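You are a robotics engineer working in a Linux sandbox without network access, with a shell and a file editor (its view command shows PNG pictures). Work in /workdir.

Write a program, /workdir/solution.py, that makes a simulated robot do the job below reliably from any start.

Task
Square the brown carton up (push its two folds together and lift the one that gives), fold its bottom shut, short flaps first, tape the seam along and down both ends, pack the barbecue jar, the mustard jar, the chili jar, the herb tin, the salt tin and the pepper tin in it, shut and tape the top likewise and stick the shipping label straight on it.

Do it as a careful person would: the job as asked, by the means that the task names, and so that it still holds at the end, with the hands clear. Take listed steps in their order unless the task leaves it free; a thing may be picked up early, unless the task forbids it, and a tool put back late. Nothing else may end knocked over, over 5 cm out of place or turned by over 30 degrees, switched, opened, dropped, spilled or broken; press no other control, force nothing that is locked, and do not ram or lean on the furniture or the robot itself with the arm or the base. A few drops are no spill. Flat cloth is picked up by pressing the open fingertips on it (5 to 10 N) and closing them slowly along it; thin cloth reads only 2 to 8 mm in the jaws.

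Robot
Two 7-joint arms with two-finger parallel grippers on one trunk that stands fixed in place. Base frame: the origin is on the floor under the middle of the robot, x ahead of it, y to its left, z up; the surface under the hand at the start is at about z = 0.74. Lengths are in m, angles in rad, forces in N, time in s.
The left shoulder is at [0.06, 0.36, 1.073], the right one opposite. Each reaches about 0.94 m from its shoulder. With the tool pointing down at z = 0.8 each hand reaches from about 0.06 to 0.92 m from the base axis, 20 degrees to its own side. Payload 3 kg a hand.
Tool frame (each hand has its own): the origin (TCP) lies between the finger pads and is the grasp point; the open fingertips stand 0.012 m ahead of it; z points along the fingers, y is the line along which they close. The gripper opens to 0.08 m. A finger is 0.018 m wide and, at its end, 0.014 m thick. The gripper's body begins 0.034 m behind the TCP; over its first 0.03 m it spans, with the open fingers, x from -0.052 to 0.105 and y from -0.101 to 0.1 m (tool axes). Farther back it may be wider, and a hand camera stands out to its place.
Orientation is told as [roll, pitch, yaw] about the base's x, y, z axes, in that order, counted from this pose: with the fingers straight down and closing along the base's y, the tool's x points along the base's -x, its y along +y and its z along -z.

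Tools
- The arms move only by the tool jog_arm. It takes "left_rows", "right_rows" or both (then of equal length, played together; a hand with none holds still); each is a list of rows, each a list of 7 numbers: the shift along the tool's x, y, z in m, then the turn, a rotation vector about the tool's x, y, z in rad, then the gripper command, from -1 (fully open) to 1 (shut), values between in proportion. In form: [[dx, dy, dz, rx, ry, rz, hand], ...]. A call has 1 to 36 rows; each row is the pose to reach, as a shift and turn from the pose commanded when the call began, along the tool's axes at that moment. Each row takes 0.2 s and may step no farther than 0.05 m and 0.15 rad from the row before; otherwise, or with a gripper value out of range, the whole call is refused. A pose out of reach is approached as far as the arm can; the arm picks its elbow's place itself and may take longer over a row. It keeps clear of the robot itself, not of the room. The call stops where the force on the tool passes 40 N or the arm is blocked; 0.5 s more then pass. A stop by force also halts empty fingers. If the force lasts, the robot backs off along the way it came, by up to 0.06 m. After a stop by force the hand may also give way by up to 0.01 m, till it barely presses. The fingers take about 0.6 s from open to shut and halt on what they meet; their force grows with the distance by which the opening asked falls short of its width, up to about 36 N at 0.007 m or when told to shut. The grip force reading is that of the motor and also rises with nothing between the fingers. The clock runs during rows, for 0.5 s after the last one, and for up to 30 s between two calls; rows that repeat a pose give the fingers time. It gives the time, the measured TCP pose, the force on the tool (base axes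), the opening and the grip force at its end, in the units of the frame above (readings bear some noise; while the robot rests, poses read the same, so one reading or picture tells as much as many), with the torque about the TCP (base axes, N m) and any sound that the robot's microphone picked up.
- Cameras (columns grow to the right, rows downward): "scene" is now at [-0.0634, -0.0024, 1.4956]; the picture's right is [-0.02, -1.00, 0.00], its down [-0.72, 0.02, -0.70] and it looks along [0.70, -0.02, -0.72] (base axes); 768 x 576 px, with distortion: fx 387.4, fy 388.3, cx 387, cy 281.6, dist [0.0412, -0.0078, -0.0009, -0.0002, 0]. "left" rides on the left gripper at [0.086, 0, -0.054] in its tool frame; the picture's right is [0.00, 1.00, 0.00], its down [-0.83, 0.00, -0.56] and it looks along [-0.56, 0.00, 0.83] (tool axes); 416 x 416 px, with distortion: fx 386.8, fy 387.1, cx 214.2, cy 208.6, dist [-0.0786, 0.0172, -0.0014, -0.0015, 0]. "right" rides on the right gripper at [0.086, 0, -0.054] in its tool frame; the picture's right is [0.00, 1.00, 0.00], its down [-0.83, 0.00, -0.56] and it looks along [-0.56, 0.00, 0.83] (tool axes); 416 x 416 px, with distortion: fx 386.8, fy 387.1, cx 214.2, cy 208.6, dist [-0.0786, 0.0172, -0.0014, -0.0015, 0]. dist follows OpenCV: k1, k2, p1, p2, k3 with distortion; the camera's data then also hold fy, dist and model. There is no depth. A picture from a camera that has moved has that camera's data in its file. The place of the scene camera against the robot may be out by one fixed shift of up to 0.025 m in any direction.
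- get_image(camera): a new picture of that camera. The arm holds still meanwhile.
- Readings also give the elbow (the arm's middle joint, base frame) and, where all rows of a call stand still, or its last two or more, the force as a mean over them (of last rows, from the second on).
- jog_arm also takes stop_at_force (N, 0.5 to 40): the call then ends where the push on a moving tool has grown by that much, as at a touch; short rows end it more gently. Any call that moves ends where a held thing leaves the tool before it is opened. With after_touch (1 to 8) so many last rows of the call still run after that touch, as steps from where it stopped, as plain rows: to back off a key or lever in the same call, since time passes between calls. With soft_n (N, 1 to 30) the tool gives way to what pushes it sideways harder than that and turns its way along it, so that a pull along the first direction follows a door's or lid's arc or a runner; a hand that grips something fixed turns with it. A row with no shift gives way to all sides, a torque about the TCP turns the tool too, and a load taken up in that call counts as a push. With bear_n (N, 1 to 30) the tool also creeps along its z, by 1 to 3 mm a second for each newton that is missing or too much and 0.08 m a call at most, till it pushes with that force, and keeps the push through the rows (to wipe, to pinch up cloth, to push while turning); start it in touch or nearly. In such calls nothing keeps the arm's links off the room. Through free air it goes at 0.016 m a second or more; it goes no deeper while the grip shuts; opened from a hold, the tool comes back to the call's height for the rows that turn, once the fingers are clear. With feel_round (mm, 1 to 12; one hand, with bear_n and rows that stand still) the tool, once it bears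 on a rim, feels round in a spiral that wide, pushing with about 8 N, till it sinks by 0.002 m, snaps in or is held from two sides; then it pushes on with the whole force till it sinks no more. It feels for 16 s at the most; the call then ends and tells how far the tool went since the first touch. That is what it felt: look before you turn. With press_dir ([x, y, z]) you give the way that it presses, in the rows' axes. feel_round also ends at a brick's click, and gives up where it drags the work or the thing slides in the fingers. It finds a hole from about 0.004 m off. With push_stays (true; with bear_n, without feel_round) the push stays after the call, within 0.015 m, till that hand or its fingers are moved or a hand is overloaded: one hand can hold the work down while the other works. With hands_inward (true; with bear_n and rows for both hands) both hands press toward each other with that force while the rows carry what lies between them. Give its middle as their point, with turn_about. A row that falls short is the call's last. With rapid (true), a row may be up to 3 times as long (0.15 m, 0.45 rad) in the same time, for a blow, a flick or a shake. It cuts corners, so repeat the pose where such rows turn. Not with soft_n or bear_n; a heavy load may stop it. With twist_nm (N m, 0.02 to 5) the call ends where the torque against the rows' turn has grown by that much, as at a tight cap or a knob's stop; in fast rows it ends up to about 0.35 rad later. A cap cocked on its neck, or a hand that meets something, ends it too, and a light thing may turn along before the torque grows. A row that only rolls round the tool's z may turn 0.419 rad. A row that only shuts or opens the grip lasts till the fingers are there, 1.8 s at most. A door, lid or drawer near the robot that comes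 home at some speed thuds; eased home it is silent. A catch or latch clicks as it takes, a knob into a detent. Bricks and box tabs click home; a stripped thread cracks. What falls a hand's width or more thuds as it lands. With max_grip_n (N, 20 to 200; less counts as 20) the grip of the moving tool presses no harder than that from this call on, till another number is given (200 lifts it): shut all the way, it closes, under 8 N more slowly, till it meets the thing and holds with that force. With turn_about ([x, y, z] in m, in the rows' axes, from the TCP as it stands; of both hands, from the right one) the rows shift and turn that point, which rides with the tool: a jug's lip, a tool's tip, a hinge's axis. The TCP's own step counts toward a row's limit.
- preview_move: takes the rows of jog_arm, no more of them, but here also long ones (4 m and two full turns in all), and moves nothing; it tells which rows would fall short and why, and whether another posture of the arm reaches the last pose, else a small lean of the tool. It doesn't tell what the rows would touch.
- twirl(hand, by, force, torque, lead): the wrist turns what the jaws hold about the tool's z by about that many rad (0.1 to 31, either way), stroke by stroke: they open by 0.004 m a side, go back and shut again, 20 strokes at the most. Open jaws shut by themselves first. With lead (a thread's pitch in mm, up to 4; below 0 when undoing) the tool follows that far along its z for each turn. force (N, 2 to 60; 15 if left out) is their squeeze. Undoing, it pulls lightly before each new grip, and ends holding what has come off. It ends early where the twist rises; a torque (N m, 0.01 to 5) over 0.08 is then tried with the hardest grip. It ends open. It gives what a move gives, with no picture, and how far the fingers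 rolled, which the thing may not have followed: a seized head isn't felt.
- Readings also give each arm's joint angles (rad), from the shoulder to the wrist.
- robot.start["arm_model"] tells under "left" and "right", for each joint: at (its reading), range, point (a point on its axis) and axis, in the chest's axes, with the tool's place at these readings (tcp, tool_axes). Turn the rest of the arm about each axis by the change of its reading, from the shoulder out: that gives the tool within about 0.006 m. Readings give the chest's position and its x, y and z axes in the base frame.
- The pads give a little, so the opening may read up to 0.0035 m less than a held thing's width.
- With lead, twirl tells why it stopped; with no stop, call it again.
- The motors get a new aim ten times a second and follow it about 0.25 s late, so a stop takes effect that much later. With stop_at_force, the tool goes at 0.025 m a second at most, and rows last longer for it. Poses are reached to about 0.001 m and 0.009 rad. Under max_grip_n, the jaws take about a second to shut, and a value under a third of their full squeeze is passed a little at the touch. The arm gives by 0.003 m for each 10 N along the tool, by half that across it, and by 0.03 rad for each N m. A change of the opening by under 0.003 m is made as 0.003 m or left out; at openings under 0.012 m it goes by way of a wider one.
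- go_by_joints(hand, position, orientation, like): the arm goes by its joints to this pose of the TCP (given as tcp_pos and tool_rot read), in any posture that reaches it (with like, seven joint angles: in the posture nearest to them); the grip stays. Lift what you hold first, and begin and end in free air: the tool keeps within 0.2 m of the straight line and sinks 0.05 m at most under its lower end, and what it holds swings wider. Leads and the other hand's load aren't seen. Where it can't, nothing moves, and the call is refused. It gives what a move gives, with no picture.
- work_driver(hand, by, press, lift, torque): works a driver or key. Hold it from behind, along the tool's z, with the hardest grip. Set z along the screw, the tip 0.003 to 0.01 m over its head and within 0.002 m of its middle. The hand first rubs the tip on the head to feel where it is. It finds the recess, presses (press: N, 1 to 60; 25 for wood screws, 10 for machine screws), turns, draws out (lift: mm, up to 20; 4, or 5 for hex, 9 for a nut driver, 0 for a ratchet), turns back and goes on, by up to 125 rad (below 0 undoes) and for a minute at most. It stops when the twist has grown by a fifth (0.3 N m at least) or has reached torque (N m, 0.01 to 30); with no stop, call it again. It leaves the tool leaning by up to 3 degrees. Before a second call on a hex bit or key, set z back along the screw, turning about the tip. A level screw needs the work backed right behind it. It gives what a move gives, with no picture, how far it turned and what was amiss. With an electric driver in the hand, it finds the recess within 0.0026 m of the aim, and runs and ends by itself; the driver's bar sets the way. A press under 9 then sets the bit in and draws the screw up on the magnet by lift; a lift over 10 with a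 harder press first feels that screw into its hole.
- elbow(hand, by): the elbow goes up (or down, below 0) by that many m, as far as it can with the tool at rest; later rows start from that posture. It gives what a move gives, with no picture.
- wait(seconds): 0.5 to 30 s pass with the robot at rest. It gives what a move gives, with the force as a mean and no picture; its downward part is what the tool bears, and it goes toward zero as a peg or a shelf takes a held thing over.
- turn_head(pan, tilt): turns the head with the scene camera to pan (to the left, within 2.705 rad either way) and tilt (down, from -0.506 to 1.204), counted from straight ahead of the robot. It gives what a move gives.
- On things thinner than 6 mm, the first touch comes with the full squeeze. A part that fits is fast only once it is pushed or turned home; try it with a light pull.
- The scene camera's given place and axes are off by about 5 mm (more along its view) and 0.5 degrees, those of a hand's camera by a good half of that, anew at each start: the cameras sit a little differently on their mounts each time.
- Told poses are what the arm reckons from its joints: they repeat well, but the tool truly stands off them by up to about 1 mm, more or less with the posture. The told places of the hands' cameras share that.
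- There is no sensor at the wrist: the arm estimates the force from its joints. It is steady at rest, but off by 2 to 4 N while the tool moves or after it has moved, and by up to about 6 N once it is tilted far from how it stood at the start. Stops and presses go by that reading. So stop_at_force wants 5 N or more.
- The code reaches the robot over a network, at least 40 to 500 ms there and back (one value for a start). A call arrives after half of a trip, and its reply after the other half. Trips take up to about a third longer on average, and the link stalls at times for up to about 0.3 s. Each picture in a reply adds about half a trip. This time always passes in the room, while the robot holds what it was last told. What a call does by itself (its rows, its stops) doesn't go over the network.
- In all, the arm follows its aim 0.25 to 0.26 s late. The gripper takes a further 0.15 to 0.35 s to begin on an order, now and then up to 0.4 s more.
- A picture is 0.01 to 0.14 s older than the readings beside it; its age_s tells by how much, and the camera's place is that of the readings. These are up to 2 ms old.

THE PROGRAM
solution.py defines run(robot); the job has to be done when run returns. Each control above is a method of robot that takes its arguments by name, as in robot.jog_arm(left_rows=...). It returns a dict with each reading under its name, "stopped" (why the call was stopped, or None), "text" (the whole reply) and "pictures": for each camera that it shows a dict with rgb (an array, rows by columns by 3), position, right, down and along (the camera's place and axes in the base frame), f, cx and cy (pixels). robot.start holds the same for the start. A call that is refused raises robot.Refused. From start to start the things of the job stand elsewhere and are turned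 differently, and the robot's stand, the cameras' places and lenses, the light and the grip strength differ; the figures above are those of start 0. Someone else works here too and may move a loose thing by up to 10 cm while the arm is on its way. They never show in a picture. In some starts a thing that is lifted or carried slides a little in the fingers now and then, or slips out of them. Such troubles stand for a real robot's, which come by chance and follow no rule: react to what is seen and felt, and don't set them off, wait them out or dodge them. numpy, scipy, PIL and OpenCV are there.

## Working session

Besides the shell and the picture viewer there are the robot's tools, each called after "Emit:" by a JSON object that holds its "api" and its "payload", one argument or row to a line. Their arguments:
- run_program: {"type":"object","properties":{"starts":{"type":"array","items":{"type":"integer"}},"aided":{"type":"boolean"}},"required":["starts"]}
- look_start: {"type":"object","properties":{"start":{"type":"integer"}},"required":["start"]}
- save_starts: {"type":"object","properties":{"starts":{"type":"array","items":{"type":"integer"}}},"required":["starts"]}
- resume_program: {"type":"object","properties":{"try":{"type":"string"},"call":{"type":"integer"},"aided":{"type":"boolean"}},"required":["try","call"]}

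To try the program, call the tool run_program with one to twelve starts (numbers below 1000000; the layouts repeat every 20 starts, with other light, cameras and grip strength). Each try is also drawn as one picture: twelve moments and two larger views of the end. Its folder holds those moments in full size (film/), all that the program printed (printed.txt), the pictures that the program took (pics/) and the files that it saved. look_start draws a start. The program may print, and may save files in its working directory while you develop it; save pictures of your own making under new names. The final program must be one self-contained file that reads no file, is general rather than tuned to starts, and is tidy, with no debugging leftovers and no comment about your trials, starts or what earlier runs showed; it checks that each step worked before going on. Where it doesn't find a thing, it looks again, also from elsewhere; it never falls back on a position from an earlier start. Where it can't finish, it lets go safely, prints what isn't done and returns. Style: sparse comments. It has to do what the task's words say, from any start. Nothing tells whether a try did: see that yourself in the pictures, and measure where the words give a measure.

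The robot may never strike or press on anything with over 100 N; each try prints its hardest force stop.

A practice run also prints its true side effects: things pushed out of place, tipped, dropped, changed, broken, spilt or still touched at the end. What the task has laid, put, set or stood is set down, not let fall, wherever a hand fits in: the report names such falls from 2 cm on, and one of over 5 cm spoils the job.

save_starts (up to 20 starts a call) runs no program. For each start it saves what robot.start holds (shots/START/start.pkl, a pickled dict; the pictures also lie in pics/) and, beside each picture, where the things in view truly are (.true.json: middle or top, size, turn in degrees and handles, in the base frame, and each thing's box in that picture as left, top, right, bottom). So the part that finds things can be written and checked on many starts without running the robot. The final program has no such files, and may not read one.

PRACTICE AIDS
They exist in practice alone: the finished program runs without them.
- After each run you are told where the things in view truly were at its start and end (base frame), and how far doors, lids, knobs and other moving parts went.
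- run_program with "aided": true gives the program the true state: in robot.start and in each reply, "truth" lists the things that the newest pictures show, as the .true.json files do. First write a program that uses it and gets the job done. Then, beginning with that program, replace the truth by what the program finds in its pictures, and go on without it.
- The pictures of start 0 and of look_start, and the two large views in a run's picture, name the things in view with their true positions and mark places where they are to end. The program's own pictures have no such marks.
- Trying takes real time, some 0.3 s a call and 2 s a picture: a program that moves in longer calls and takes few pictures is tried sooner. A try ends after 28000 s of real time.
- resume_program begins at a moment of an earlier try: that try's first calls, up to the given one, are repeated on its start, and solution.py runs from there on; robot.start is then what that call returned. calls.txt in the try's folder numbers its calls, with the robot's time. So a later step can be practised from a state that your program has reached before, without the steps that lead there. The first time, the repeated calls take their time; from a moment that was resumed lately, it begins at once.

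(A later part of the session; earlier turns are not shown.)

View /workdir/v/slips106.png

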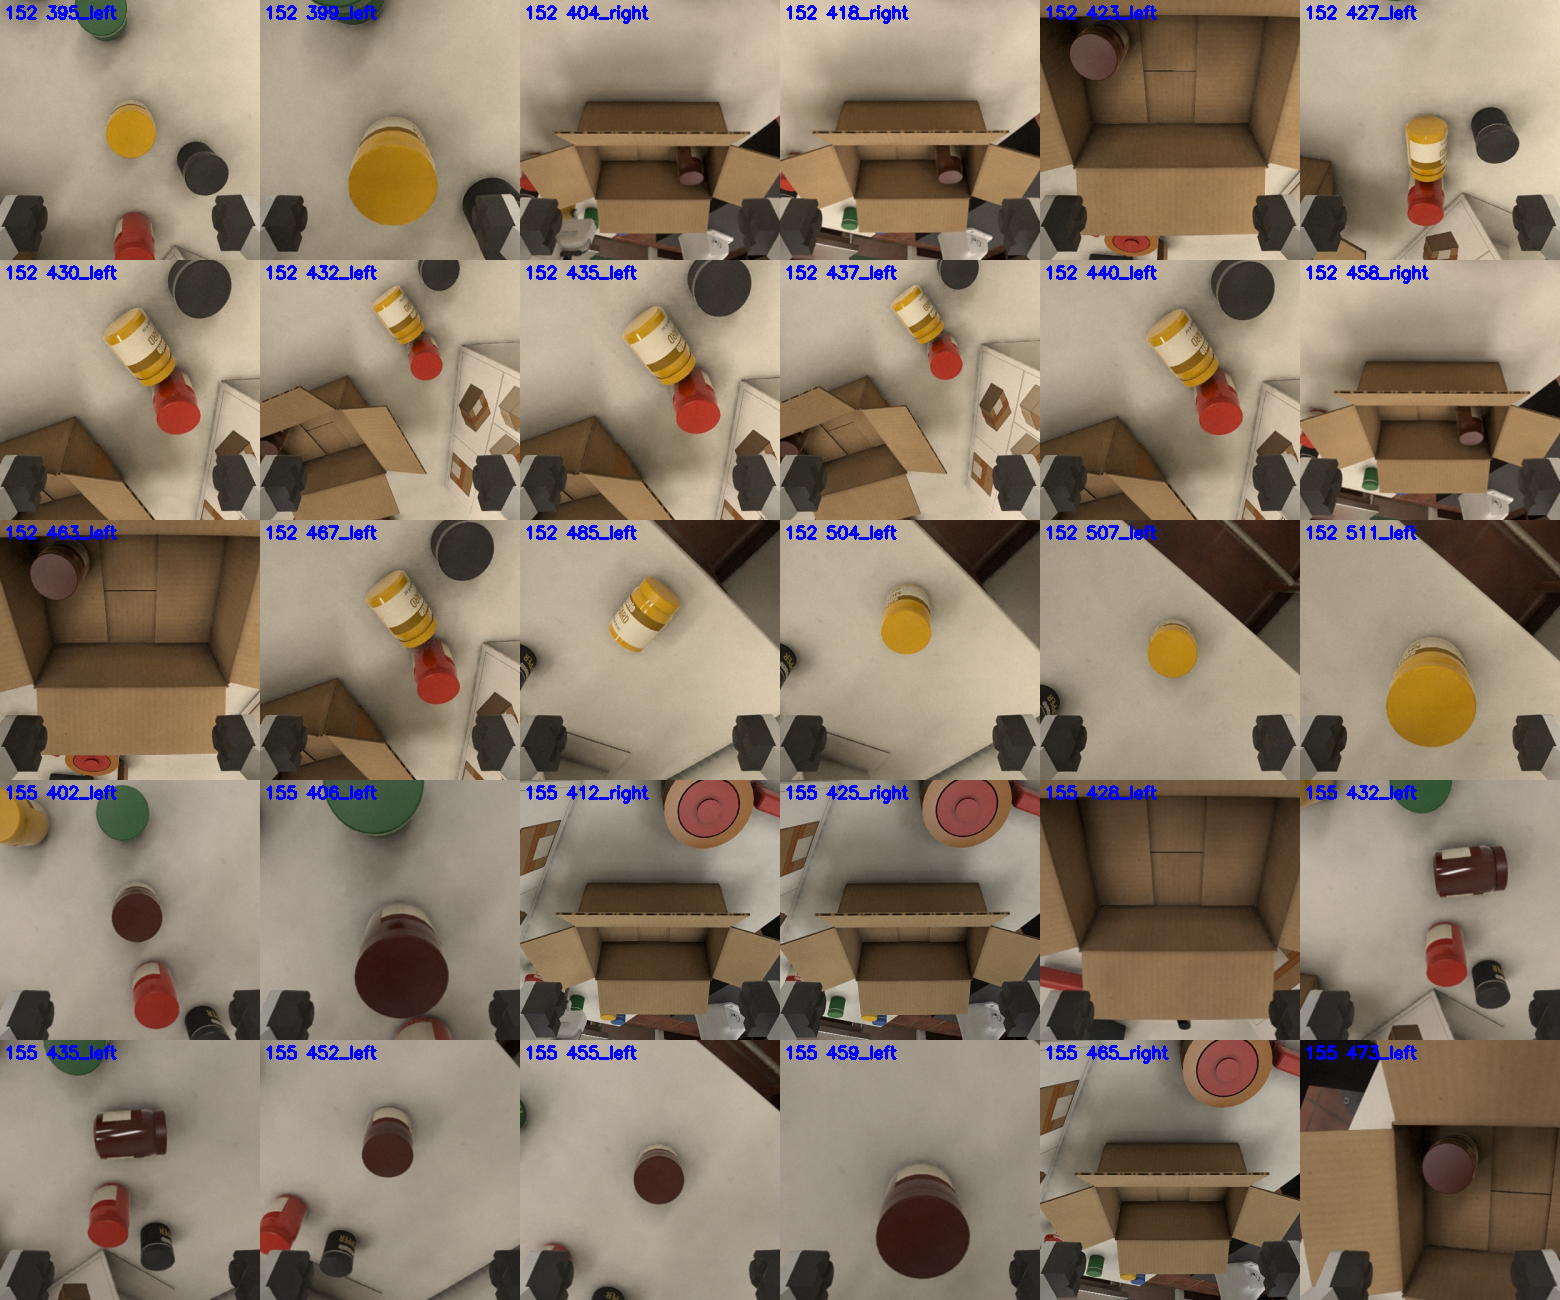

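Emit:
{"api": "run_program", "payload": {
  "starts": [163,164,165,166,167,168,169,170,171,172,173,174]
}}

```text
start 163: the program ran to its end; ended at 1153 s after 621 calls; force stops 0; side effects: none; picture: runs/107_start163/film.png
truly, at the start (base frame, m): brown carton middle [0.585, 0.135, 0.742], turned -90.0 degrees; barbecue jar middle [0.417, 0.307, 0.777], turned 112.0 degrees; brown carton inside top [0.54, 0.135, 0.828], turned -90.0 degrees; mustard jar middle [0.588, 0.349, 0.777], turned -132.0 degrees; chili jar middle [0.678, 0.365, 0.777], turned 127.0 degrees; herb tin middle [0.502, 0.483, 0.769], turned -10.0 degrees; salt tin middle [0.583, 0.492, 0.769], turned 86.0 degrees; pepper tin middle [0.663, 0.483, 0.769], turned -163.0 degrees; shipping label middle [0.66, -0.41, 0.815], turned -90.0 degrees; brown carton back bottom flap middle [0.491, -0.035, 0.752], turned to 0.0 degrees (shut 90.0, open 0.0); brown carton right bottom flap middle [0.495, -0.07, 0.745], turned to -0.0 degrees (shut 90.0, open 0.0); brown carton back wall middle [0.585, -0.035, 0.752], turned to 178.0 degrees (shut 90.0, open 0.0); brown carton front bottom flap middle [0.491, 0.135, 0.742], turned to 0.0 degrees (shut 90.0, open 0.0); brown carton left bottom flap middle [0.495, 0.17, 0.749], turned to 0.0 degrees (shut 90.0, open 0.0); brown carton left wall middle [0.585, 0.17, 0.749], turned to 2.0 degrees (shut 90.0, open 0.0); brown carton back top flap middle [0.679, -0.035, 0.752], turned to 0.0 degrees (shut 90.0, open 0.0)
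truly, at the end (base frame, m): brown carton middle [0.502, 0.094, 0.792], turned 27.0 degrees; shipping label middle [0.565, -0.016, 0.845], turned -63.0 degrees
truly, parts that move: brown carton back bottom flap turns from 90 (shut) to 0 (open) degrees: 0 at the start, -110.3 to 90.3 on the way, 90 at the end; brown carton right bottom flap turns from 90 (shut) to 0 (open) degrees: -0 at the start, -0 to 101.5 on the way, 89.7 at the end; brown carton back wall turns from 90 (shut) to 0 (open) degrees: 178 at the start, 47.7 to 178 on the way, 90.3 at the end; brown carton front bottom flap turns from 90 (shut) to 0 (open) degrees: 0 at the start, -111.4 to 90.3 on the way, 90 at the end; brown carton left bottom flap turns from 90 (shut) to 0 (open) degrees: 0 at the start, -0.2 to 99.9 on the way, 89.7 at the end; brown carton left wall turns from 90 (shut) to 0 (open) degrees: 2 at the start, 2 to 132.3 on the way, 89.7 at the end; brown carton back top flap turns from 90 (shut) to 0 (open) degrees: 0 at the start, -111.2 to 90.3 on the way, 90.2 at the end; brown carton left top flap turns from 90 (shut) to 0 (open) degrees: 0 at the start, -122.8 to 101.6 on the way, 89.9 at the end

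start 164: the program ran to its end; ended at 1305 s after 698 calls; force stops 0; side effects: none; picture: runs/107_start164/film.png
truly, at the start (base frame, m): brown carton middle [0.585, 0.035, 0.742], turned -90.0 degrees; barbecue jar middle [0.671, 0.405, 0.777], turned -100.0 degrees; brown carton inside top [0.54, 0.035, 0.828], turned -90.0 degrees; mustard jar middle [0.768, 0.135, 0.777], turned 112.0 degrees; chili jar middle [0.772, -0.035, 0.777], turned 102.0 degrees; herb tin middle [0.582, 0.281, 0.769], turned 166.0 degrees; salt tin middle [0.483, 0.392, 0.769], turned 5.0 degrees; pepper tin middle [0.716, 0.299, 0.769], turned 125.0 degrees; shipping label middle [0.66, -0.51, 0.815], turned -90.0 degrees; brown carton back top flap middle [0.679, -0.135, 0.752], turned to 0.0 degrees (shut 90.0, open 0.0); brown carton back wall middle [0.585, -0.135, 0.752], turned to 178.0 degrees (shut 90.0, open 0.0); brown carton front top flap middle [0.679, 0.035, 0.742], turned to 0.0 degrees (shut 90.0, open 0.0); brown carton back bottom flap middle [0.491, -0.135, 0.752], turned to 0.0 degrees (shut 90.0, open 0.0); brown carton left top flap middle [0.675, 0.07, 0.749], turned to 0.0 degrees (shut 90.0, open 0.0); brown carton left wall middle [0.585, 0.07, 0.749], turned to 2.0 degrees (shut 90.0, open 0.0); red tape gun middle [0.584, -0.361, 0.769], turned 10.0 degrees
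truly, at the end (base frame, m): brown carton middle [0.498, 0.025, 0.792], turned 29.0 degrees; shipping label middle [0.566, -0.08, 0.845], turned -60.0 degrees
truly, parts that move: brown carton back top flap turns from 90 (shut) to 0 (open) degrees: 0 at the start, -109.6 to 90.3 on the way, 90.2 at the end; brown carton back wall turns from 90 (shut) to 0 (open) degrees: 178 at the start, 47.4 to 178 on the way, 90.5 at the end; brown carton front top flap turns from 90 (shut) to 0 (open) degrees: 0 at the start, -113.3 to 90.3 on the way, 90.2 at the end; brown carton back bottom flap turns from 90 (shut) to 0 (open) degrees: 0 at the start, -109.9 to 90.3 on the way, 90 at the end; brown carton left top flap turns from 90 (shut) to 0 (open) degrees: 0 at the start, -123.4 to 100.9 on the way, 89.9 at the end; brown carton left wall turns from 90 (shut) to 0 (open) degrees: 2 at the start, 2 to 132.6 on the way, 89.5 at the end; brown carton left bottom flap turns from 90 (shut) to 0 (open) degrees: 0 at the start, -0.3 to 102.2 on the way, 89.7 at the end; brown carton front bottom flap turns from 90 (shut) to 0 (open) degrees: 0 at the start, -111.4 to 90.3 on the way, 90 at the end
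pack the mustard jar: the thing in the hand slipped out
pack the chili jar: the chili jar has moved
fold the top shut: a move fell short (out of reach)

start 165: the program ran to its end; ended at 1335 s after 703 calls; force stops 0; side effects: none; picture: runs/107_start165/film.png
truly, at the start (base frame, m): barbecue jar middle [0.557, 0.36, 0.777], turned 21.0 degrees; brown carton inside top [0.44, -0.015, 0.828], turned -90.0 degrees; mustard jar middle [0.566, 0.267, 0.777], turned -2.0 degrees; chili jar middle [0.673, 0.063, 0.777], turned 95.0 degrees; herb tin middle [0.639, 0.19, 0.769], turned -44.0 degrees; salt tin middle [0.486, 0.218, 0.769], turned -149.0 degrees; pepper tin middle [0.64, 0.307, 0.769], turned 97.0 degrees; shipping label middle [0.56, -0.56, 0.815], turned -90.0 degrees; brown carton back top flap middle [0.579, -0.185, 0.752], turned to 0.0 degrees (shut 90.0, open 0.0); brown carton back wall middle [0.485, -0.185, 0.752], turned to 178.0 degrees (shut 90.0, open 0.0); brown carton front top flap middle [0.579, -0.015, 0.742], turned to 0.0 degrees (shut 90.0, open 0.0); leaflet middle [0.864, -0.1, 0.873], turned -90.0 degrees; brown carton left top flap middle [0.575, 0.02, 0.749], turned to 0.0 degrees (shut 90.0, open 0.0); brown carton left wall middle [0.485, 0.02, 0.749], turned to 2.0 degrees (shut 90.0, open 0.0); brown carton back bottom flap middle [0.391, -0.185, 0.752], turned to 0.0 degrees (shut 90.0, open 0.0); brown carton front bottom flap middle [0.391, -0.015, 0.742], turned to 0.0 degrees (shut 90.0, open 0.0)
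truly, at the end (base frame, m): brown carton middle [0.477, 0.024, 0.792], turned 31.0 degrees; shipping label middle [0.555, -0.08, 0.845], turned -58.0 degrees; red tape gun middle [0.489, -0.411, 0.769], turned 10.0 degrees
truly, parts that move: brown carton back top flap turns from 90 (shut) to 0 (open) degrees: 0 at the start, -109.9 to 90.3 on the way, 90.2 at the end; brown carton back wall turns from 90 (shut) to 0 (open) degrees: 178 at the start, 47.2 to 178 on the way, 90.3 at the end; brown carton front top flap turns from 90 (shut) to 0 (open) degrees: 0 at the start, -112.6 to 90.3 on the way, 90.2 at the end; brown carton left top flap turns from 90 (shut) to 0 (open) degrees: 0 at the start, -123 to 103.1 on the way, 89.9 at the end; brown carton left wall turns from 90 (shut) to 0 (open) degrees: 2 at the start, 2 to 132.8 on the way, 89.7 at the end; brown carton back bottom flap turns from 90 (shut) to 0 (open) degrees: 0 at the start, -108.9 to 90.3 on the way, 90 at the end; brown carton front bottom flap turns from 90 (shut) to 0 (open) degrees: 0 at the start, -111.3 to 90.3 on the way, 90 at the end; brown carton left bottom flap turns from 90 (shut) to 0 (open) degrees: 0 at the start, 0 to 101.6 on the way, 89.7 at the end
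pack the herb tin: the thing in the hand slipped out

start 166: the program ran to its end; ended at 1062 s after 640 calls; force stops 0; side effects: none; picture: runs/107_start166/film.png
truly, at the start (base frame, m): brown carton middle [0.677, 0.0, 0.742], turned -98.0 degrees; barbecue jar middle [0.646, 0.296, 0.777], turned -136.0 degrees; brown carton inside top [0.633, 0.006, 0.828], turned -98.0 degrees; mustard jar middle [0.597, 0.207, 0.777], turned -12.0 degrees; chili jar middle [0.825, 0.218, 0.777], turned 161.0 degrees; herb tin middle [0.637, 0.394, 0.769], turned -154.0 degrees; salt tin middle [0.496, 0.24, 0.769], turned -9.0 degrees; pepper tin middle [0.733, 0.369, 0.769], turned -159.0 degrees; shipping label middle [0.583, -0.546, 0.815], turned -60.0 degrees; brown carton back bottom flap middle [0.559, -0.154, 0.752], turned to 0.0 degrees (shut 90.0, open 0.0); brown carton back wall middle [0.652, -0.168, 0.752], turned to 178.0 degrees (shut 90.0, open 0.0); brown carton right bottom flap middle [0.558, -0.19, 0.745], turned to -0.0 degrees (shut 90.0, open 0.0); brown carton back top flap middle [0.745, -0.182, 0.752], turned to 0.0 degrees (shut 90.0, open 0.0); brown carton front bottom flap middle [0.584, 0.014, 0.742], turned to 0.0 degrees (shut 90.0, open 0.0); brown carton left bottom flap middle [0.593, 0.048, 0.749], turned to 0.0 degrees (shut 90.0, open 0.0); brown carton left wall middle [0.682, 0.035, 0.749], turned to 2.0 degrees (shut 90.0, open 0.0)
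truly, at the end (base frame, m): brown carton middle [0.534, 0.052, 0.792], turned 25.0 degrees; shipping label middle [0.591, -0.062, 0.845], turned -65.0 degrees
truly, parts that move: brown carton back bottom flap turns from 90 (shut) to 0 (open) degrees: 0 at the start, -109.9 to 90.3 on the way, 90 at the end; brown carton back wall turns from 90 (shut) to 0 (open) degrees: 178 at the start, 46.9 to 178 on the way, 91.1 at the end; brown carton right bottom flap turns from 90 (shut) to 0 (open) degrees: -0 at the start, -0.1 to 100 on the way, 89.7 at the end; brown carton back top flap turns from 90 (shut) to 0 (open) degrees: 0 at the start, -111.2 to 90.3 on the way, 90.2 at the end; brown carton front bottom flap turns from 90 (shut) to 0 (open) degrees: 0 at the start, -111.3 to 90.3 on the way, 90 at the end; brown carton left bottom flap turns from 90 (shut) to 0 (open) degrees: 0 at the start, -0.2 to 102.3 on the way, 89.7 at the end; brown carton left wall turns from 90 (shut) to 0 (open) degrees: 2 at the start, 2 to 133.1 on the way, 88.9 at the end; brown carton left top flap turns from 90 (shut) to 0 (open) degrees: 0 at the start, -121.5 to 103.4 on the way, 89.9 at the end

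start 167: the program ran to its end; ended at 1266 s after 674 calls; force stops 0; side effects: none; picture: runs/107_start167/film.png
truly, at the start (base frame, m): brown carton middle [0.635, 0.035, 0.742], turned -90.0 degrees; barbecue jar middle [0.475, 0.208, 0.777], turned 119.0 degrees; brown carton inside top [0.59, 0.035, 0.828], turned -90.0 degrees; mustard jar middle [0.526, 0.408, 0.777], turned 84.0 degrees; chili jar middle [0.788, 0.212, 0.777], turned 158.0 degrees; herb tin middle [0.491, 0.33, 0.769], turned 177.0 degrees; salt tin middle [0.621, 0.337, 0.769], turned -174.0 degrees; pepper tin middle [0.824, 0.04, 0.769], turned -138.0 degrees; shipping label middle [0.71, -0.51, 0.815], turned -90.0 degrees; brown carton back bottom flap middle [0.541, -0.135, 0.752], turned to 0.0 degrees (shut 90.0, open 0.0); brown carton right bottom flap middle [0.545, -0.17, 0.745], turned to -0.0 degrees (shut 90.0, open 0.0); brown carton front bottom flap middle [0.541, 0.035, 0.742], turned to 0.0 degrees (shut 90.0, open 0.0); brown carton left bottom flap middle [0.545, 0.07, 0.749], turned to 0.0 degrees (shut 90.0, open 0.0); brown carton back wall middle [0.635, -0.135, 0.752], turned to 178.0 degrees (shut 90.0, open 0.0); brown carton left wall middle [0.635, 0.07, 0.749], turned to 2.0 degrees (shut 90.0, open 0.0); brown carton back top flap middle [0.729, -0.135, 0.752], turned to 0.0 degrees (shut 90.0, open 0.0)
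truly, at the end (base frame, m): brown carton middle [0.537, 0.05, 0.792], turned 24.0 degrees; shipping label middle [0.589, -0.067, 0.845], turned -65.0 degrees
truly, parts that move: brown carton back bottom flap turns from 90 (shut) to 0 (open) degrees: 0 at the start, -110.3 to 90.3 on the way, 90 at the end; brown carton right bottom flap turns from 90 (shut) to 0 (open) degrees: -0 at the start, -0.1 to 101.9 on the way, 89.7 at the end; brown carton front bottom flap turns from 90 (shut) to 0 (open) degrees: 0 at the start, -109.7 to 90.3 on the way, 90 at the end; brown carton left bottom flap turns from 90 (shut) to 0 (open) degrees: 0 at the start, -0.1 to 99.7 on the way, 89.7 at the end; brown carton back wall turns from 90 (shut) to 0 (open) degrees: 178 at the start, 47.3 to 178 on the way, 91 at the end; brown carton left wall turns from 90 (shut) to 0 (open) degrees: 2 at the start, 2 to 132.7 on the way, 89 at the end; brown carton back top flap turns from 90 (shut) to 0 (open) degrees: 0 at the start, -110.7 to 90.3 on the way, 90.2 at the end; brown carton left top flap turns from 90 (shut) to 0 (open) degrees: 0 at the start, -122.4 to 103.4 on the way, 89.9 at the end
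pack the barbecue jar: the barbecue jar has moved

start 168: the program ran to its end; ended at 1148 s after 668 calls; force stops 0; side effects: none; picture: runs/107_start168/film.png
truly, at the start (base frame, m): brown carton middle [0.455, -0.023, 0.742], turned -79.0 degrees; barbecue jar middle [0.366, 0.253, 0.777], turned 128.0 degrees; brown carton inside top [0.412, -0.031, 0.828], turned -79.0 degrees; mustard jar middle [0.423, 0.34, 0.777], turned -105.0 degrees; chili jar middle [0.671, -0.009, 0.777], turned 131.0 degrees; herb tin middle [0.561, 0.23, 0.769], turned 112.0 degrees; salt tin middle [0.477, 0.199, 0.769], turned 140.0 degrees; pepper tin middle [0.637, 0.271, 0.769], turned 90.0 degrees; shipping label middle [0.498, -0.589, 0.815], turned -74.0 degrees; brown carton back wall middle [0.488, -0.189, 0.752], turned to 178.0 degrees (shut 90.0, open 0.0); brown carton back top flap middle [0.58, -0.171, 0.752], turned to 0.0 degrees (shut 90.0, open 0.0); brown carton back bottom flap middle [0.396, -0.207, 0.752], turned to 0.0 degrees (shut 90.0, open 0.0); brown carton front top flap middle [0.548, -0.005, 0.742], turned to 0.0 degrees (shut 90.0, open 0.0); brown carton left wall middle [0.449, 0.012, 0.749], turned to 2.0 degrees (shut 90.0, open 0.0); brown carton left top flap middle [0.537, 0.029, 0.749], turned to 0.0 degrees (shut 90.0, open 0.0); brown carton front bottom flap middle [0.363, -0.041, 0.742], turned to 0.0 degrees (shut 90.0, open 0.0)
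truly, at the end (base frame, m): brown carton middle [0.475, 0.027, 0.792], turned 32.0 degrees; shipping label middle [0.547, -0.078, 0.845], turned -56.0 degrees; label feeder middle [0.523, -0.582, 0.777], turned -74.0 degrees
truly, parts that move: brown carton back wall turns from 90 (shut) to 0 (open) degrees: 178 at the start, 47.1 to 178 on the way, 91.1 at the end; brown carton back top flap turns from 90 (shut) to 0 (open) degrees: 0 at the start, -111.7 to 90.3 on the way, 90.2 at the end; brown carton back bottom flap turns from 90 (shut) to 0 (open) degrees: 0 at the start, -109.5 to 90.3 on the way, 90 at the end; brown carton front top flap turns from 90 (shut) to 0 (open) degrees: 0 at the start, -112.8 to 90.3 on the way, 90.2 at the end; brown carton left wall turns from 90 (shut) to 0 (open) degrees: 2 at the start, 2 to 132.9 on the way, 88.9 at the end; brown carton left top flap turns from 90 (shut) to 0 (open) degrees: 0 at the start, -122.8 to 102.3 on the way, 89.9 at the end; brown carton front bottom flap turns from 90 (shut) to 0 (open) degrees: 0 at the start, -112 to 90.3 on the way, 90 at the end; brown carton left bottom flap turns from 90 (shut) to 0 (open) degrees: 0 at the start, -0.2 to 102 on the way, 89.7 at the end

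start 169: the program ran to its end; ended at 1227 s after 656 calls; force stops 0; side effects: none; picture: runs/107_start169/film.png
truly, at the start (base frame, m): barbecue jar middle [0.346, 0.117, 0.777], turned -92.0 degrees; brown carton inside top [0.416, -0.066, 0.828], turned -102.0 degrees; mustard jar middle [0.543, 0.106, 0.777], turned -172.0 degrees; chili jar middle [0.432, 0.271, 0.777], turned -162.0 degrees; herb tin middle [0.453, 0.141, 0.769], turned 4.0 degrees; salt tin middle [0.535, 0.27, 0.769], turned 177.0 degrees; pepper tin middle [0.612, 0.3, 0.769], turned 110.0 degrees; shipping label middle [0.446, -0.663, 0.815], turned -80.0 degrees; brown carton front top flap middle [0.551, -0.096, 0.742], turned to 0.0 degrees (shut 90.0, open 0.0); brown carton left top flap middle [0.555, -0.061, 0.749], turned to 0.0 degrees (shut 90.0, open 0.0); brown carton back top flap middle [0.515, -0.262, 0.752], turned to 0.0 degrees (shut 90.0, open 0.0); brown carton left wall middle [0.467, -0.041, 0.749], turned to 2.0 degrees (shut 90.0, open 0.0); brown carton back wall middle [0.424, -0.242, 0.752], turned to 178.0 degrees (shut 90.0, open 0.0); leaflet middle [0.826, -0.122, 0.873], turned -84.0 degrees; brown carton left bottom flap middle [0.379, -0.022, 0.749], turned to 0.0 degrees (shut 90.0, open 0.0); brown carton front bottom flap middle [0.368, -0.056, 0.742], turned to 0.0 degrees (shut 90.0, open 0.0)
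truly, at the end (base frame, m): brown carton middle [0.47, 0.023, 0.792], turned 32.0 degrees; shipping label middle [0.539, -0.085, 0.845], turned -58.0 degrees; label feeder middle [0.472, -0.659, 0.777], turned -80.0 degrees
truly, parts that move: brown carton front top flap turns from 90 (shut) to 0 (open) degrees: 0 at the start, -112.3 to 90.3 on the way, 90.2 at the end; brown carton left top flap turns from 90 (shut) to 0 (open) degrees: 0 at the start, -122.6 to 101.7 on the way, 89.9 at the end; brown carton back top flap turns from 90 (shut) to 0 (open) degrees: 0 at the start, -109.4 to 90.3 on the way, 90.2 at the end; brown carton left wall turns from 90 (shut) to 0 (open) degrees: 2 at the start, 2 to 133 on the way, 88.7 at the end; brown carton back wall turns from 90 (shut) to 0 (open) degrees: 178 at the start, 47 to 178 on the way, 91.3 at the end; brown carton left bottom flap turns from 90 (shut) to 0 (open) degrees: 0 at the start, 0 to 100.9 on the way, 89.7 at the end; brown carton front bottom flap turns from 90 (shut) to 0 (open) degrees: 0 at the start, -111.3 to 90.3 on the way, 90 at the end; brown carton back bottom flap turns from 90 (shut) to 0 (open) degrees: 0 at the start, -109.8 to 90.3 on the way, 90 at the end

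start 170: the program ran to its end; ended at 1125 s after 651 calls; force stops 0; side effects: none; picture: runs/107_start170/film.png
truly, at the start (base frame, m): brown carton middle [0.585, 0.085, 0.742], turned -90.0 degrees; barbecue jar middle [0.595, 0.448, 0.777], turned 152.0 degrees; brown carton inside top [0.54, 0.085, 0.828], turned -90.0 degrees; mustard jar middle [0.58, 0.275, 0.777], turned -69.0 degrees; chili jar middle [0.697, 0.26, 0.777], turned -79.0 degrees; herb tin middle [0.433, 0.273, 0.769], turned 62.0 degrees; salt tin middle [0.523, 0.354, 0.769], turned -112.0 degrees; pepper tin middle [0.748, 0.397, 0.769], turned 5.0 degrees; shipping label middle [0.66, -0.46, 0.815], turned -90.0 degrees; brown carton back bottom flap middle [0.491, -0.085, 0.752], turned to 0.0 degrees (shut 90.0, open 0.0); brown carton right bottom flap middle [0.495, -0.12, 0.745], turned to -0.0 degrees (shut 90.0, open 0.0); brown carton back wall middle [0.585, -0.085, 0.752], turned to 178.0 degrees (shut 90.0, open 0.0); brown carton front bottom flap middle [0.491, 0.085, 0.742], turned to 0.0 degrees (shut 90.0, open 0.0); brown carton left bottom flap middle [0.495, 0.12, 0.749], turned to 0.0 degrees (shut 90.0, open 0.0); brown carton left wall middle [0.585, 0.12, 0.749], turned to 2.0 degrees (shut 90.0, open 0.0); brown carton back top flap middle [0.679, -0.085, 0.752], turned to 0.0 degrees (shut 90.0, open 0.0)
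truly, at the end (base frame, m): brown carton middle [0.511, 0.082, 0.792], turned 26.0 degrees; shipping label middle [0.576, -0.025, 0.845], turned -63.0 degrees
truly, parts that move: brown carton back bottom flap turns from 90 (shut) to 0 (open) degrees: 0 at the start, -109 to 90.3 on the way, 90 at the end; brown carton right bottom flap turns from 90 (shut) to 0 (open) degrees: -0 at the start, -0 to 100.6 on the way, 89.7 at the end; brown carton back wall turns from 90 (shut) to 0 (open) degrees: 178 at the start, 47.6 to 178 on the way, 91.4 at the end; brown carton front bottom flap turns from 90 (shut) to 0 (open) degrees: 0 at the start, -112.3 to 90.3 on the way, 90 at the end; brown carton left bottom flap turns from 90 (shut) to 0 (open) degrees: 0 at the start, -0.2 to 100.7 on the way, 89.7 at the end; brown carton left wall turns from 90 (shut) to 0 (open) degrees: 2 at the start, 2 to 132.4 on the way, 88.6 at the end; brown carton back top flap turns from 90 (shut) to 0 (open) degrees: 0 at the start, -110.5 to 90.3 on the way, 90.2 at the end; brown carton left top flap turns from 90 (shut) to 0 (open) degrees: 0 at the start, -122.5 to 102.9 on the way, 89.9 at the end
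clear the work place: the salt tin has moved

start 171: the program ran to its end; ended at 1181 s after 719 calls; force stops 0; side effects: none; picture: runs/107_start171/film.png
truly, at the start (base frame, m): barbecue jar middle [0.346, 0.262, 0.777], turned 147.0 degrees; brown carton inside top [0.375, -0.048, 0.828], turned -75.0 degrees; mustard jar middle [0.427, 0.173, 0.777], turned 6.0 degrees; chili jar middle [0.569, 0.246, 0.777], turned 2.0 degrees; herb tin middle [0.301, 0.145, 0.769], turned 83.0 degrees; salt tin middle [0.552, 0.141, 0.769], turned -26.0 degrees; pepper tin middle [0.481, 0.309, 0.769], turned 132.0 degrees; shipping label middle [0.437, -0.573, 0.815], turned -99.0 degrees; leaflet middle [0.781, -0.097, 0.873], turned -81.0 degrees; brown carton back top flap middle [0.551, -0.178, 0.752], turned to 0.0 degrees (shut 90.0, open 0.0); brown carton back wall middle [0.461, -0.202, 0.752], turned to 178.0 degrees (shut 90.0, open 0.0); brown carton front top flap middle [0.509, -0.014, 0.742], turned to 0.0 degrees (shut 90.0, open 0.0); brown carton left top flap middle [0.496, 0.019, 0.749], turned to 0.0 degrees (shut 90.0, open 0.0); red tape gun middle [0.551, -0.433, 0.769], turned 0.0 degrees; brown carton left wall middle [0.409, -0.003, 0.749], turned to 2.0 degrees (shut 90.0, open 0.0); brown carton back bottom flap middle [0.37, -0.225, 0.752], turned to 0.0 degrees (shut 90.0, open 0.0)
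truly, at the end (base frame, m): brown carton middle [0.422, 0.075, 0.792], turned 37.0 degrees; shipping label middle [0.501, -0.028, 0.845], turned -53.0 degrees; label feeder middle [0.463, -0.577, 0.777], turned -99.0 degrees
truly, parts that move: brown carton back top flap turns from 90 (shut) to 0 (open) degrees: 0 at the start, -108.5 to 90.3 on the way, 90.2 at the end; brown carton back wall turns from 90 (shut) to 0 (open) degrees: 178 at the start, 47.5 to 178 on the way, 92.3 at the end; brown carton front top flap turns from 90 (shut) to 0 (open) degrees: 0 at the start, -112.4 to 90.3 on the way, 90.2 at the end; brown carton left top flap turns from 90 (shut) to 0 (open) degrees: 0 at the start, -121.8 to 100.3 on the way, 89.9 at the end; brown carton left wall turns from 90 (shut) to 0 (open) degrees: 2 at the start, 2 to 132.5 on the way, 87.7 at the end; brown carton back bottom flap turns from 90 (shut) to 0 (open) degrees: 0 at the start, -108.7 to 90.3 on the way, 90 at the end; brown carton left bottom flap turns from 90 (shut) to 0 (open) degrees: 0 at the start, 0 to 101.7 on the way, 89.7 at the end; brown carton front bottom flap turns from 90 (shut) to 0 (open) degrees: 0 at the start, -111.9 to 90.3 on the way, 90 at the end

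start 172: the program ran to its end; ended at 1609 s after 785 calls; force stops 0; side effects: none; picture: runs/107_start172/film.png
truly, at the start (base frame, m): brown carton middle [0.478, -0.029, 0.742], turned -83.0 degrees; barbecue jar middle [0.399, 0.165, 0.777], turned -96.0 degrees; brown carton inside top [0.434, -0.035, 0.828], turned -83.0 degrees; mustard jar middle [0.573, 0.185, 0.777], turned 144.0 degrees; chili jar middle [0.7, 0.163, 0.777], turned 31.0 degrees; herb tin middle [0.477, 0.249, 0.769], turned -91.0 degrees; salt tin middle [0.397, 0.329, 0.769], turned -130.0 degrees; pepper tin middle [0.691, 0.295, 0.769], turned 125.0 degrees; shipping label middle [0.642, -0.609, 0.815], turned -66.0 degrees; brown carton back top flap middle [0.594, -0.185, 0.752], turned to 0.0 degrees (shut 90.0, open 0.0); red tape gun middle [0.589, -0.385, 0.769], turned 1.0 degrees; brown carton back wall middle [0.5, -0.198, 0.752], turned to 178.0 degrees (shut 90.0, open 0.0); brown carton back bottom flap middle [0.407, -0.21, 0.752], turned to 0.0 degrees (shut 90.0, open 0.0); brown carton front top flap middle [0.571, -0.017, 0.742], turned to 0.0 degrees (shut 90.0, open 0.0); brown carton left top flap middle [0.563, 0.017, 0.749], turned to 0.0 degrees (shut 90.0, open 0.0); brown carton left wall middle [0.474, 0.006, 0.749], turned to 2.0 degrees (shut 90.0, open 0.0)
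truly, at the end (base frame, m): brown carton middle [0.472, 0.024, 0.792], turned 32.0 degrees; shipping label middle [0.542, -0.077, 0.845], turned -58.0 degrees
truly, parts that move: brown carton back top flap turns from 90 (shut) to 0 (open) degrees: 0 at the start, -109.9 to 90.3 on the way, 90.2 at the end; brown carton back wall turns from 90 (shut) to 0 (open) degrees: 178 at the start, 46.9 to 178 on the way, 90.2 at the end; brown carton back bottom flap turns from 90 (shut) to 0 (open) degrees: 0 at the start, -109.5 to 90.3 on the way, 90 at the end; brown carton front top flap turns from 90 (shut) to 0 (open) degrees: 0 at the start, -112.1 to 90.3 on the way, 90.2 at the end; brown carton left top flap turns from 90 (shut) to 0 (open) degrees: 0 at the start, -121.8 to 103.3 on the way, 89.9 at the end; brown carton left wall turns from 90 (shut) to 0 (open) degrees: 2 at the start, 2 to 133.1 on the way, 89.8 at the end; brown carton left bottom flap turns from 90 (shut) to 0 (open) degrees: 0 at the start, -0.2 to 100.8 on the way, 89.7 at the end; brown carton front bottom flap turns from 90 (shut) to 0 (open) degrees: 0 at the start, -111.8 to 90.3 on the way, 90 at the end
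clear the work place: the herb tin has moved
tape the bottom: the thing in the hand slipped out
put the tape gun back: the thing in the hand slipped out
tape the top: the thing in the hand slipped out

start 173: the program ran to its end; ended at 1289 s after 684 calls; force stops 0; side effects: none; picture: runs/107_start173/film.png
truly, at the start (base frame, m): brown carton middle [0.535, 0.035, 0.742], turned -90.0 degrees; barbecue jar middle [0.431, 0.277, 0.777], turned -120.0 degrees; brown carton inside top [0.49, 0.035, 0.828], turned -90.0 degrees; mustard jar middle [0.53, 0.225, 0.777], turned -69.0 degrees; chili jar middle [0.545, 0.374, 0.777], turned -21.0 degrees; herb tin middle [0.649, 0.406, 0.769], turned 134.0 degrees; salt tin middle [0.711, 0.189, 0.769], turned -16.0 degrees; pepper tin middle [0.705, 0.038, 0.769], turned -180.0 degrees; shipping label middle [0.61, -0.51, 0.815], turned -90.0 degrees; brown carton back top flap middle [0.629, -0.135, 0.752], turned to 0.0 degrees (shut 90.0, open 0.0); brown carton back wall middle [0.535, -0.135, 0.752], turned to 178.0 degrees (shut 90.0, open 0.0); red tape gun middle [0.534, -0.361, 0.769], turned 10.0 degrees; brown carton back bottom flap middle [0.441, -0.135, 0.752], turned to 0.0 degrees (shut 90.0, open 0.0); brown carton right bottom flap middle [0.445, -0.17, 0.745], turned to -0.0 degrees (shut 90.0, open 0.0); leaflet middle [0.914, -0.05, 0.873], turned -90.0 degrees; brown carton front top flap middle [0.629, 0.035, 0.742], turned to 0.0 degrees (shut 90.0, open 0.0)
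truly, at the end (base frame, m): brown carton middle [0.473, 0.024, 0.792], turned 31.0 degrees; shipping label middle [0.54, -0.083, 0.845], turned -59.0 degrees
truly, parts that move: brown carton back top flap turns from 90 (shut) to 0 (open) degrees: 0 at the start, -109.8 to 90.3 on the way, 90.2 at the end; brown carton back wall turns from 90 (shut) to 0 (open) degrees: 178 at the start, 47.8 to 178 on the way, 92.3 at the end; brown carton back bottom flap turns from 90 (shut) to 0 (open) degrees: 0 at the start, -109.4 to 90.3 on the way, 90 at the end; brown carton right bottom flap turns from 90 (shut) to 0 (open) degrees: -0 at the start, -0.2 to 100.4 on the way, 89.7 at the end; brown carton front top flap turns from 90 (shut) to 0 (open) degrees: 0 at the start, -111.5 to 90.3 on the way, 90.2 at the end; brown carton left bottom flap turns from 90 (shut) to 0 (open) degrees: 0 at the start, -0.2 to 99.8 on the way, 89.7 at the end; brown carton front bottom flap turns from 90 (shut) to 0 (open) degrees: 0 at the start, -110.7 to 90.3 on the way, 90 at the end; brown carton left wall turns from 90 (shut) to 0 (open) degrees: 2 at the start, 2 to 132.2 on the way, 87.7 at the end
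pack the herb tin: a move fell short (stopped in row 5 (left hand): the held thing left the tool; the commanded pose is now the measured one)
let go: the thing in the hand slipped out

start 174: the program ran to its end; ended at 1212 s after 732 calls; force stops 0; side effects: none; picture: runs/107_start174/film.png
truly, at the start (base frame, m): brown carton middle [0.585, -0.015, 0.742], turned -90.0 degrees; barbecue jar middle [0.466, 0.218, 0.777], turned 166.0 degrees; brown carton inside top [0.54, -0.015, 0.828], turned -90.0 degrees; mustard jar middle [0.626, 0.269, 0.777], turned -147.0 degrees; chili jar middle [0.675, 0.175, 0.777], turned -60.0 degrees; herb tin middle [0.422, 0.307, 0.769], turned -49.0 degrees; salt tin middle [0.524, 0.304, 0.769], turned -113.0 degrees; pepper tin middle [0.72, 0.274, 0.769], turned -156.0 degrees; shipping label middle [0.66, -0.56, 0.815], turned -90.0 degrees; brown carton back wall middle [0.585, -0.185, 0.752], turned to 178.0 degrees (shut 90.0, open 0.0); brown carton back top flap middle [0.679, -0.185, 0.752], turned to 0.0 degrees (shut 90.0, open 0.0); brown carton back bottom flap middle [0.491, -0.185, 0.752], turned to 0.0 degrees (shut 90.0, open 0.0); brown carton left wall middle [0.585, 0.02, 0.749], turned to 2.0 degrees (shut 90.0, open 0.0); brown carton front top flap middle [0.679, -0.015, 0.742], turned to 0.0 degrees (shut 90.0, open 0.0); brown carton front bottom flap middle [0.491, -0.015, 0.742], turned to 0.0 degrees (shut 90.0, open 0.0); brown carton right bottom flap middle [0.495, -0.22, 0.745], turned to -0.0 degrees (shut 90.0, open 0.0)
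truly, at the end (base frame, m): brown carton middle [0.502, 0.02, 0.792], turned 29.0 degrees; shipping label middle [0.57, -0.086, 0.845], turned -61.0 degrees
truly, parts that move: brown carton back wall turns from 90 (shut) to 0 (open) degrees: 178 at the start, 47.3 to 178 on the way, 92.2 at the end; brown carton back top flap turns from 90 (shut) to 0 (open) degrees: 0 at the start, -109.5 to 90.3 on the way, 90.2 at the end; brown carton back bottom flap turns from 90 (shut) to 0 (open) degrees: 0 at the start, -109.2 to 90.3 on the way, 90 at the end; brown carton left wall turns from 90 (shut) to 0 (open) degrees: 2 at the start, 2 to 132.7 on the way, 87.8 at the end; brown carton front top flap turns from 90 (shut) to 0 (open) degrees: 0 at the start, -111.8 to 90.3 on the way, 90.2 at the end; brown carton front bottom flap turns from 90 (shut) to 0 (open) degrees: 0 at the start, -110.6 to 90.3 on the way, 90 at the end; brown carton right bottom flap turns from 90 (shut) to 0 (open) degrees: -0 at the start, -0.4 to 100.6 on the way, 89.7 at the end; brown carton left bottom flap turns from 90 (shut) to 0 (open) degrees: 0 at the start, -0.4 to 100.9 on the way, 89.7 at the end
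pack the barbecue jar: the thing in the hand slipped out
pack the salt tin: a move fell short (stopped in row 6 (left hand): the held thing left the tool; the commanded pose is now the measured one)
let go: the thing in the hand slipped out
```

```bash
cd /workdir && python3 tools/endsf.py e107a.png 107_start16{3,4,5,6} && python3 tools/endsf.py e107b.png 107_start16{7,8,9} 107_start170 && python3 tools/endsf.py e107c.png 107_start17{1,2,3,4}
```

```text
107_start163 [295, 607]
107_start164 [289, 687]
107_start165 [322, 694]
107_start166 [296, 626]
107_start167 [316, 665]
107_start168 [331, 654]
107_start169 [326, 646]
107_start170 [327, 638]
107_start171 [347, 702]
107_start172 [334, 781]
107_start173 [306, 672]
107_start174 [299, 719]
```

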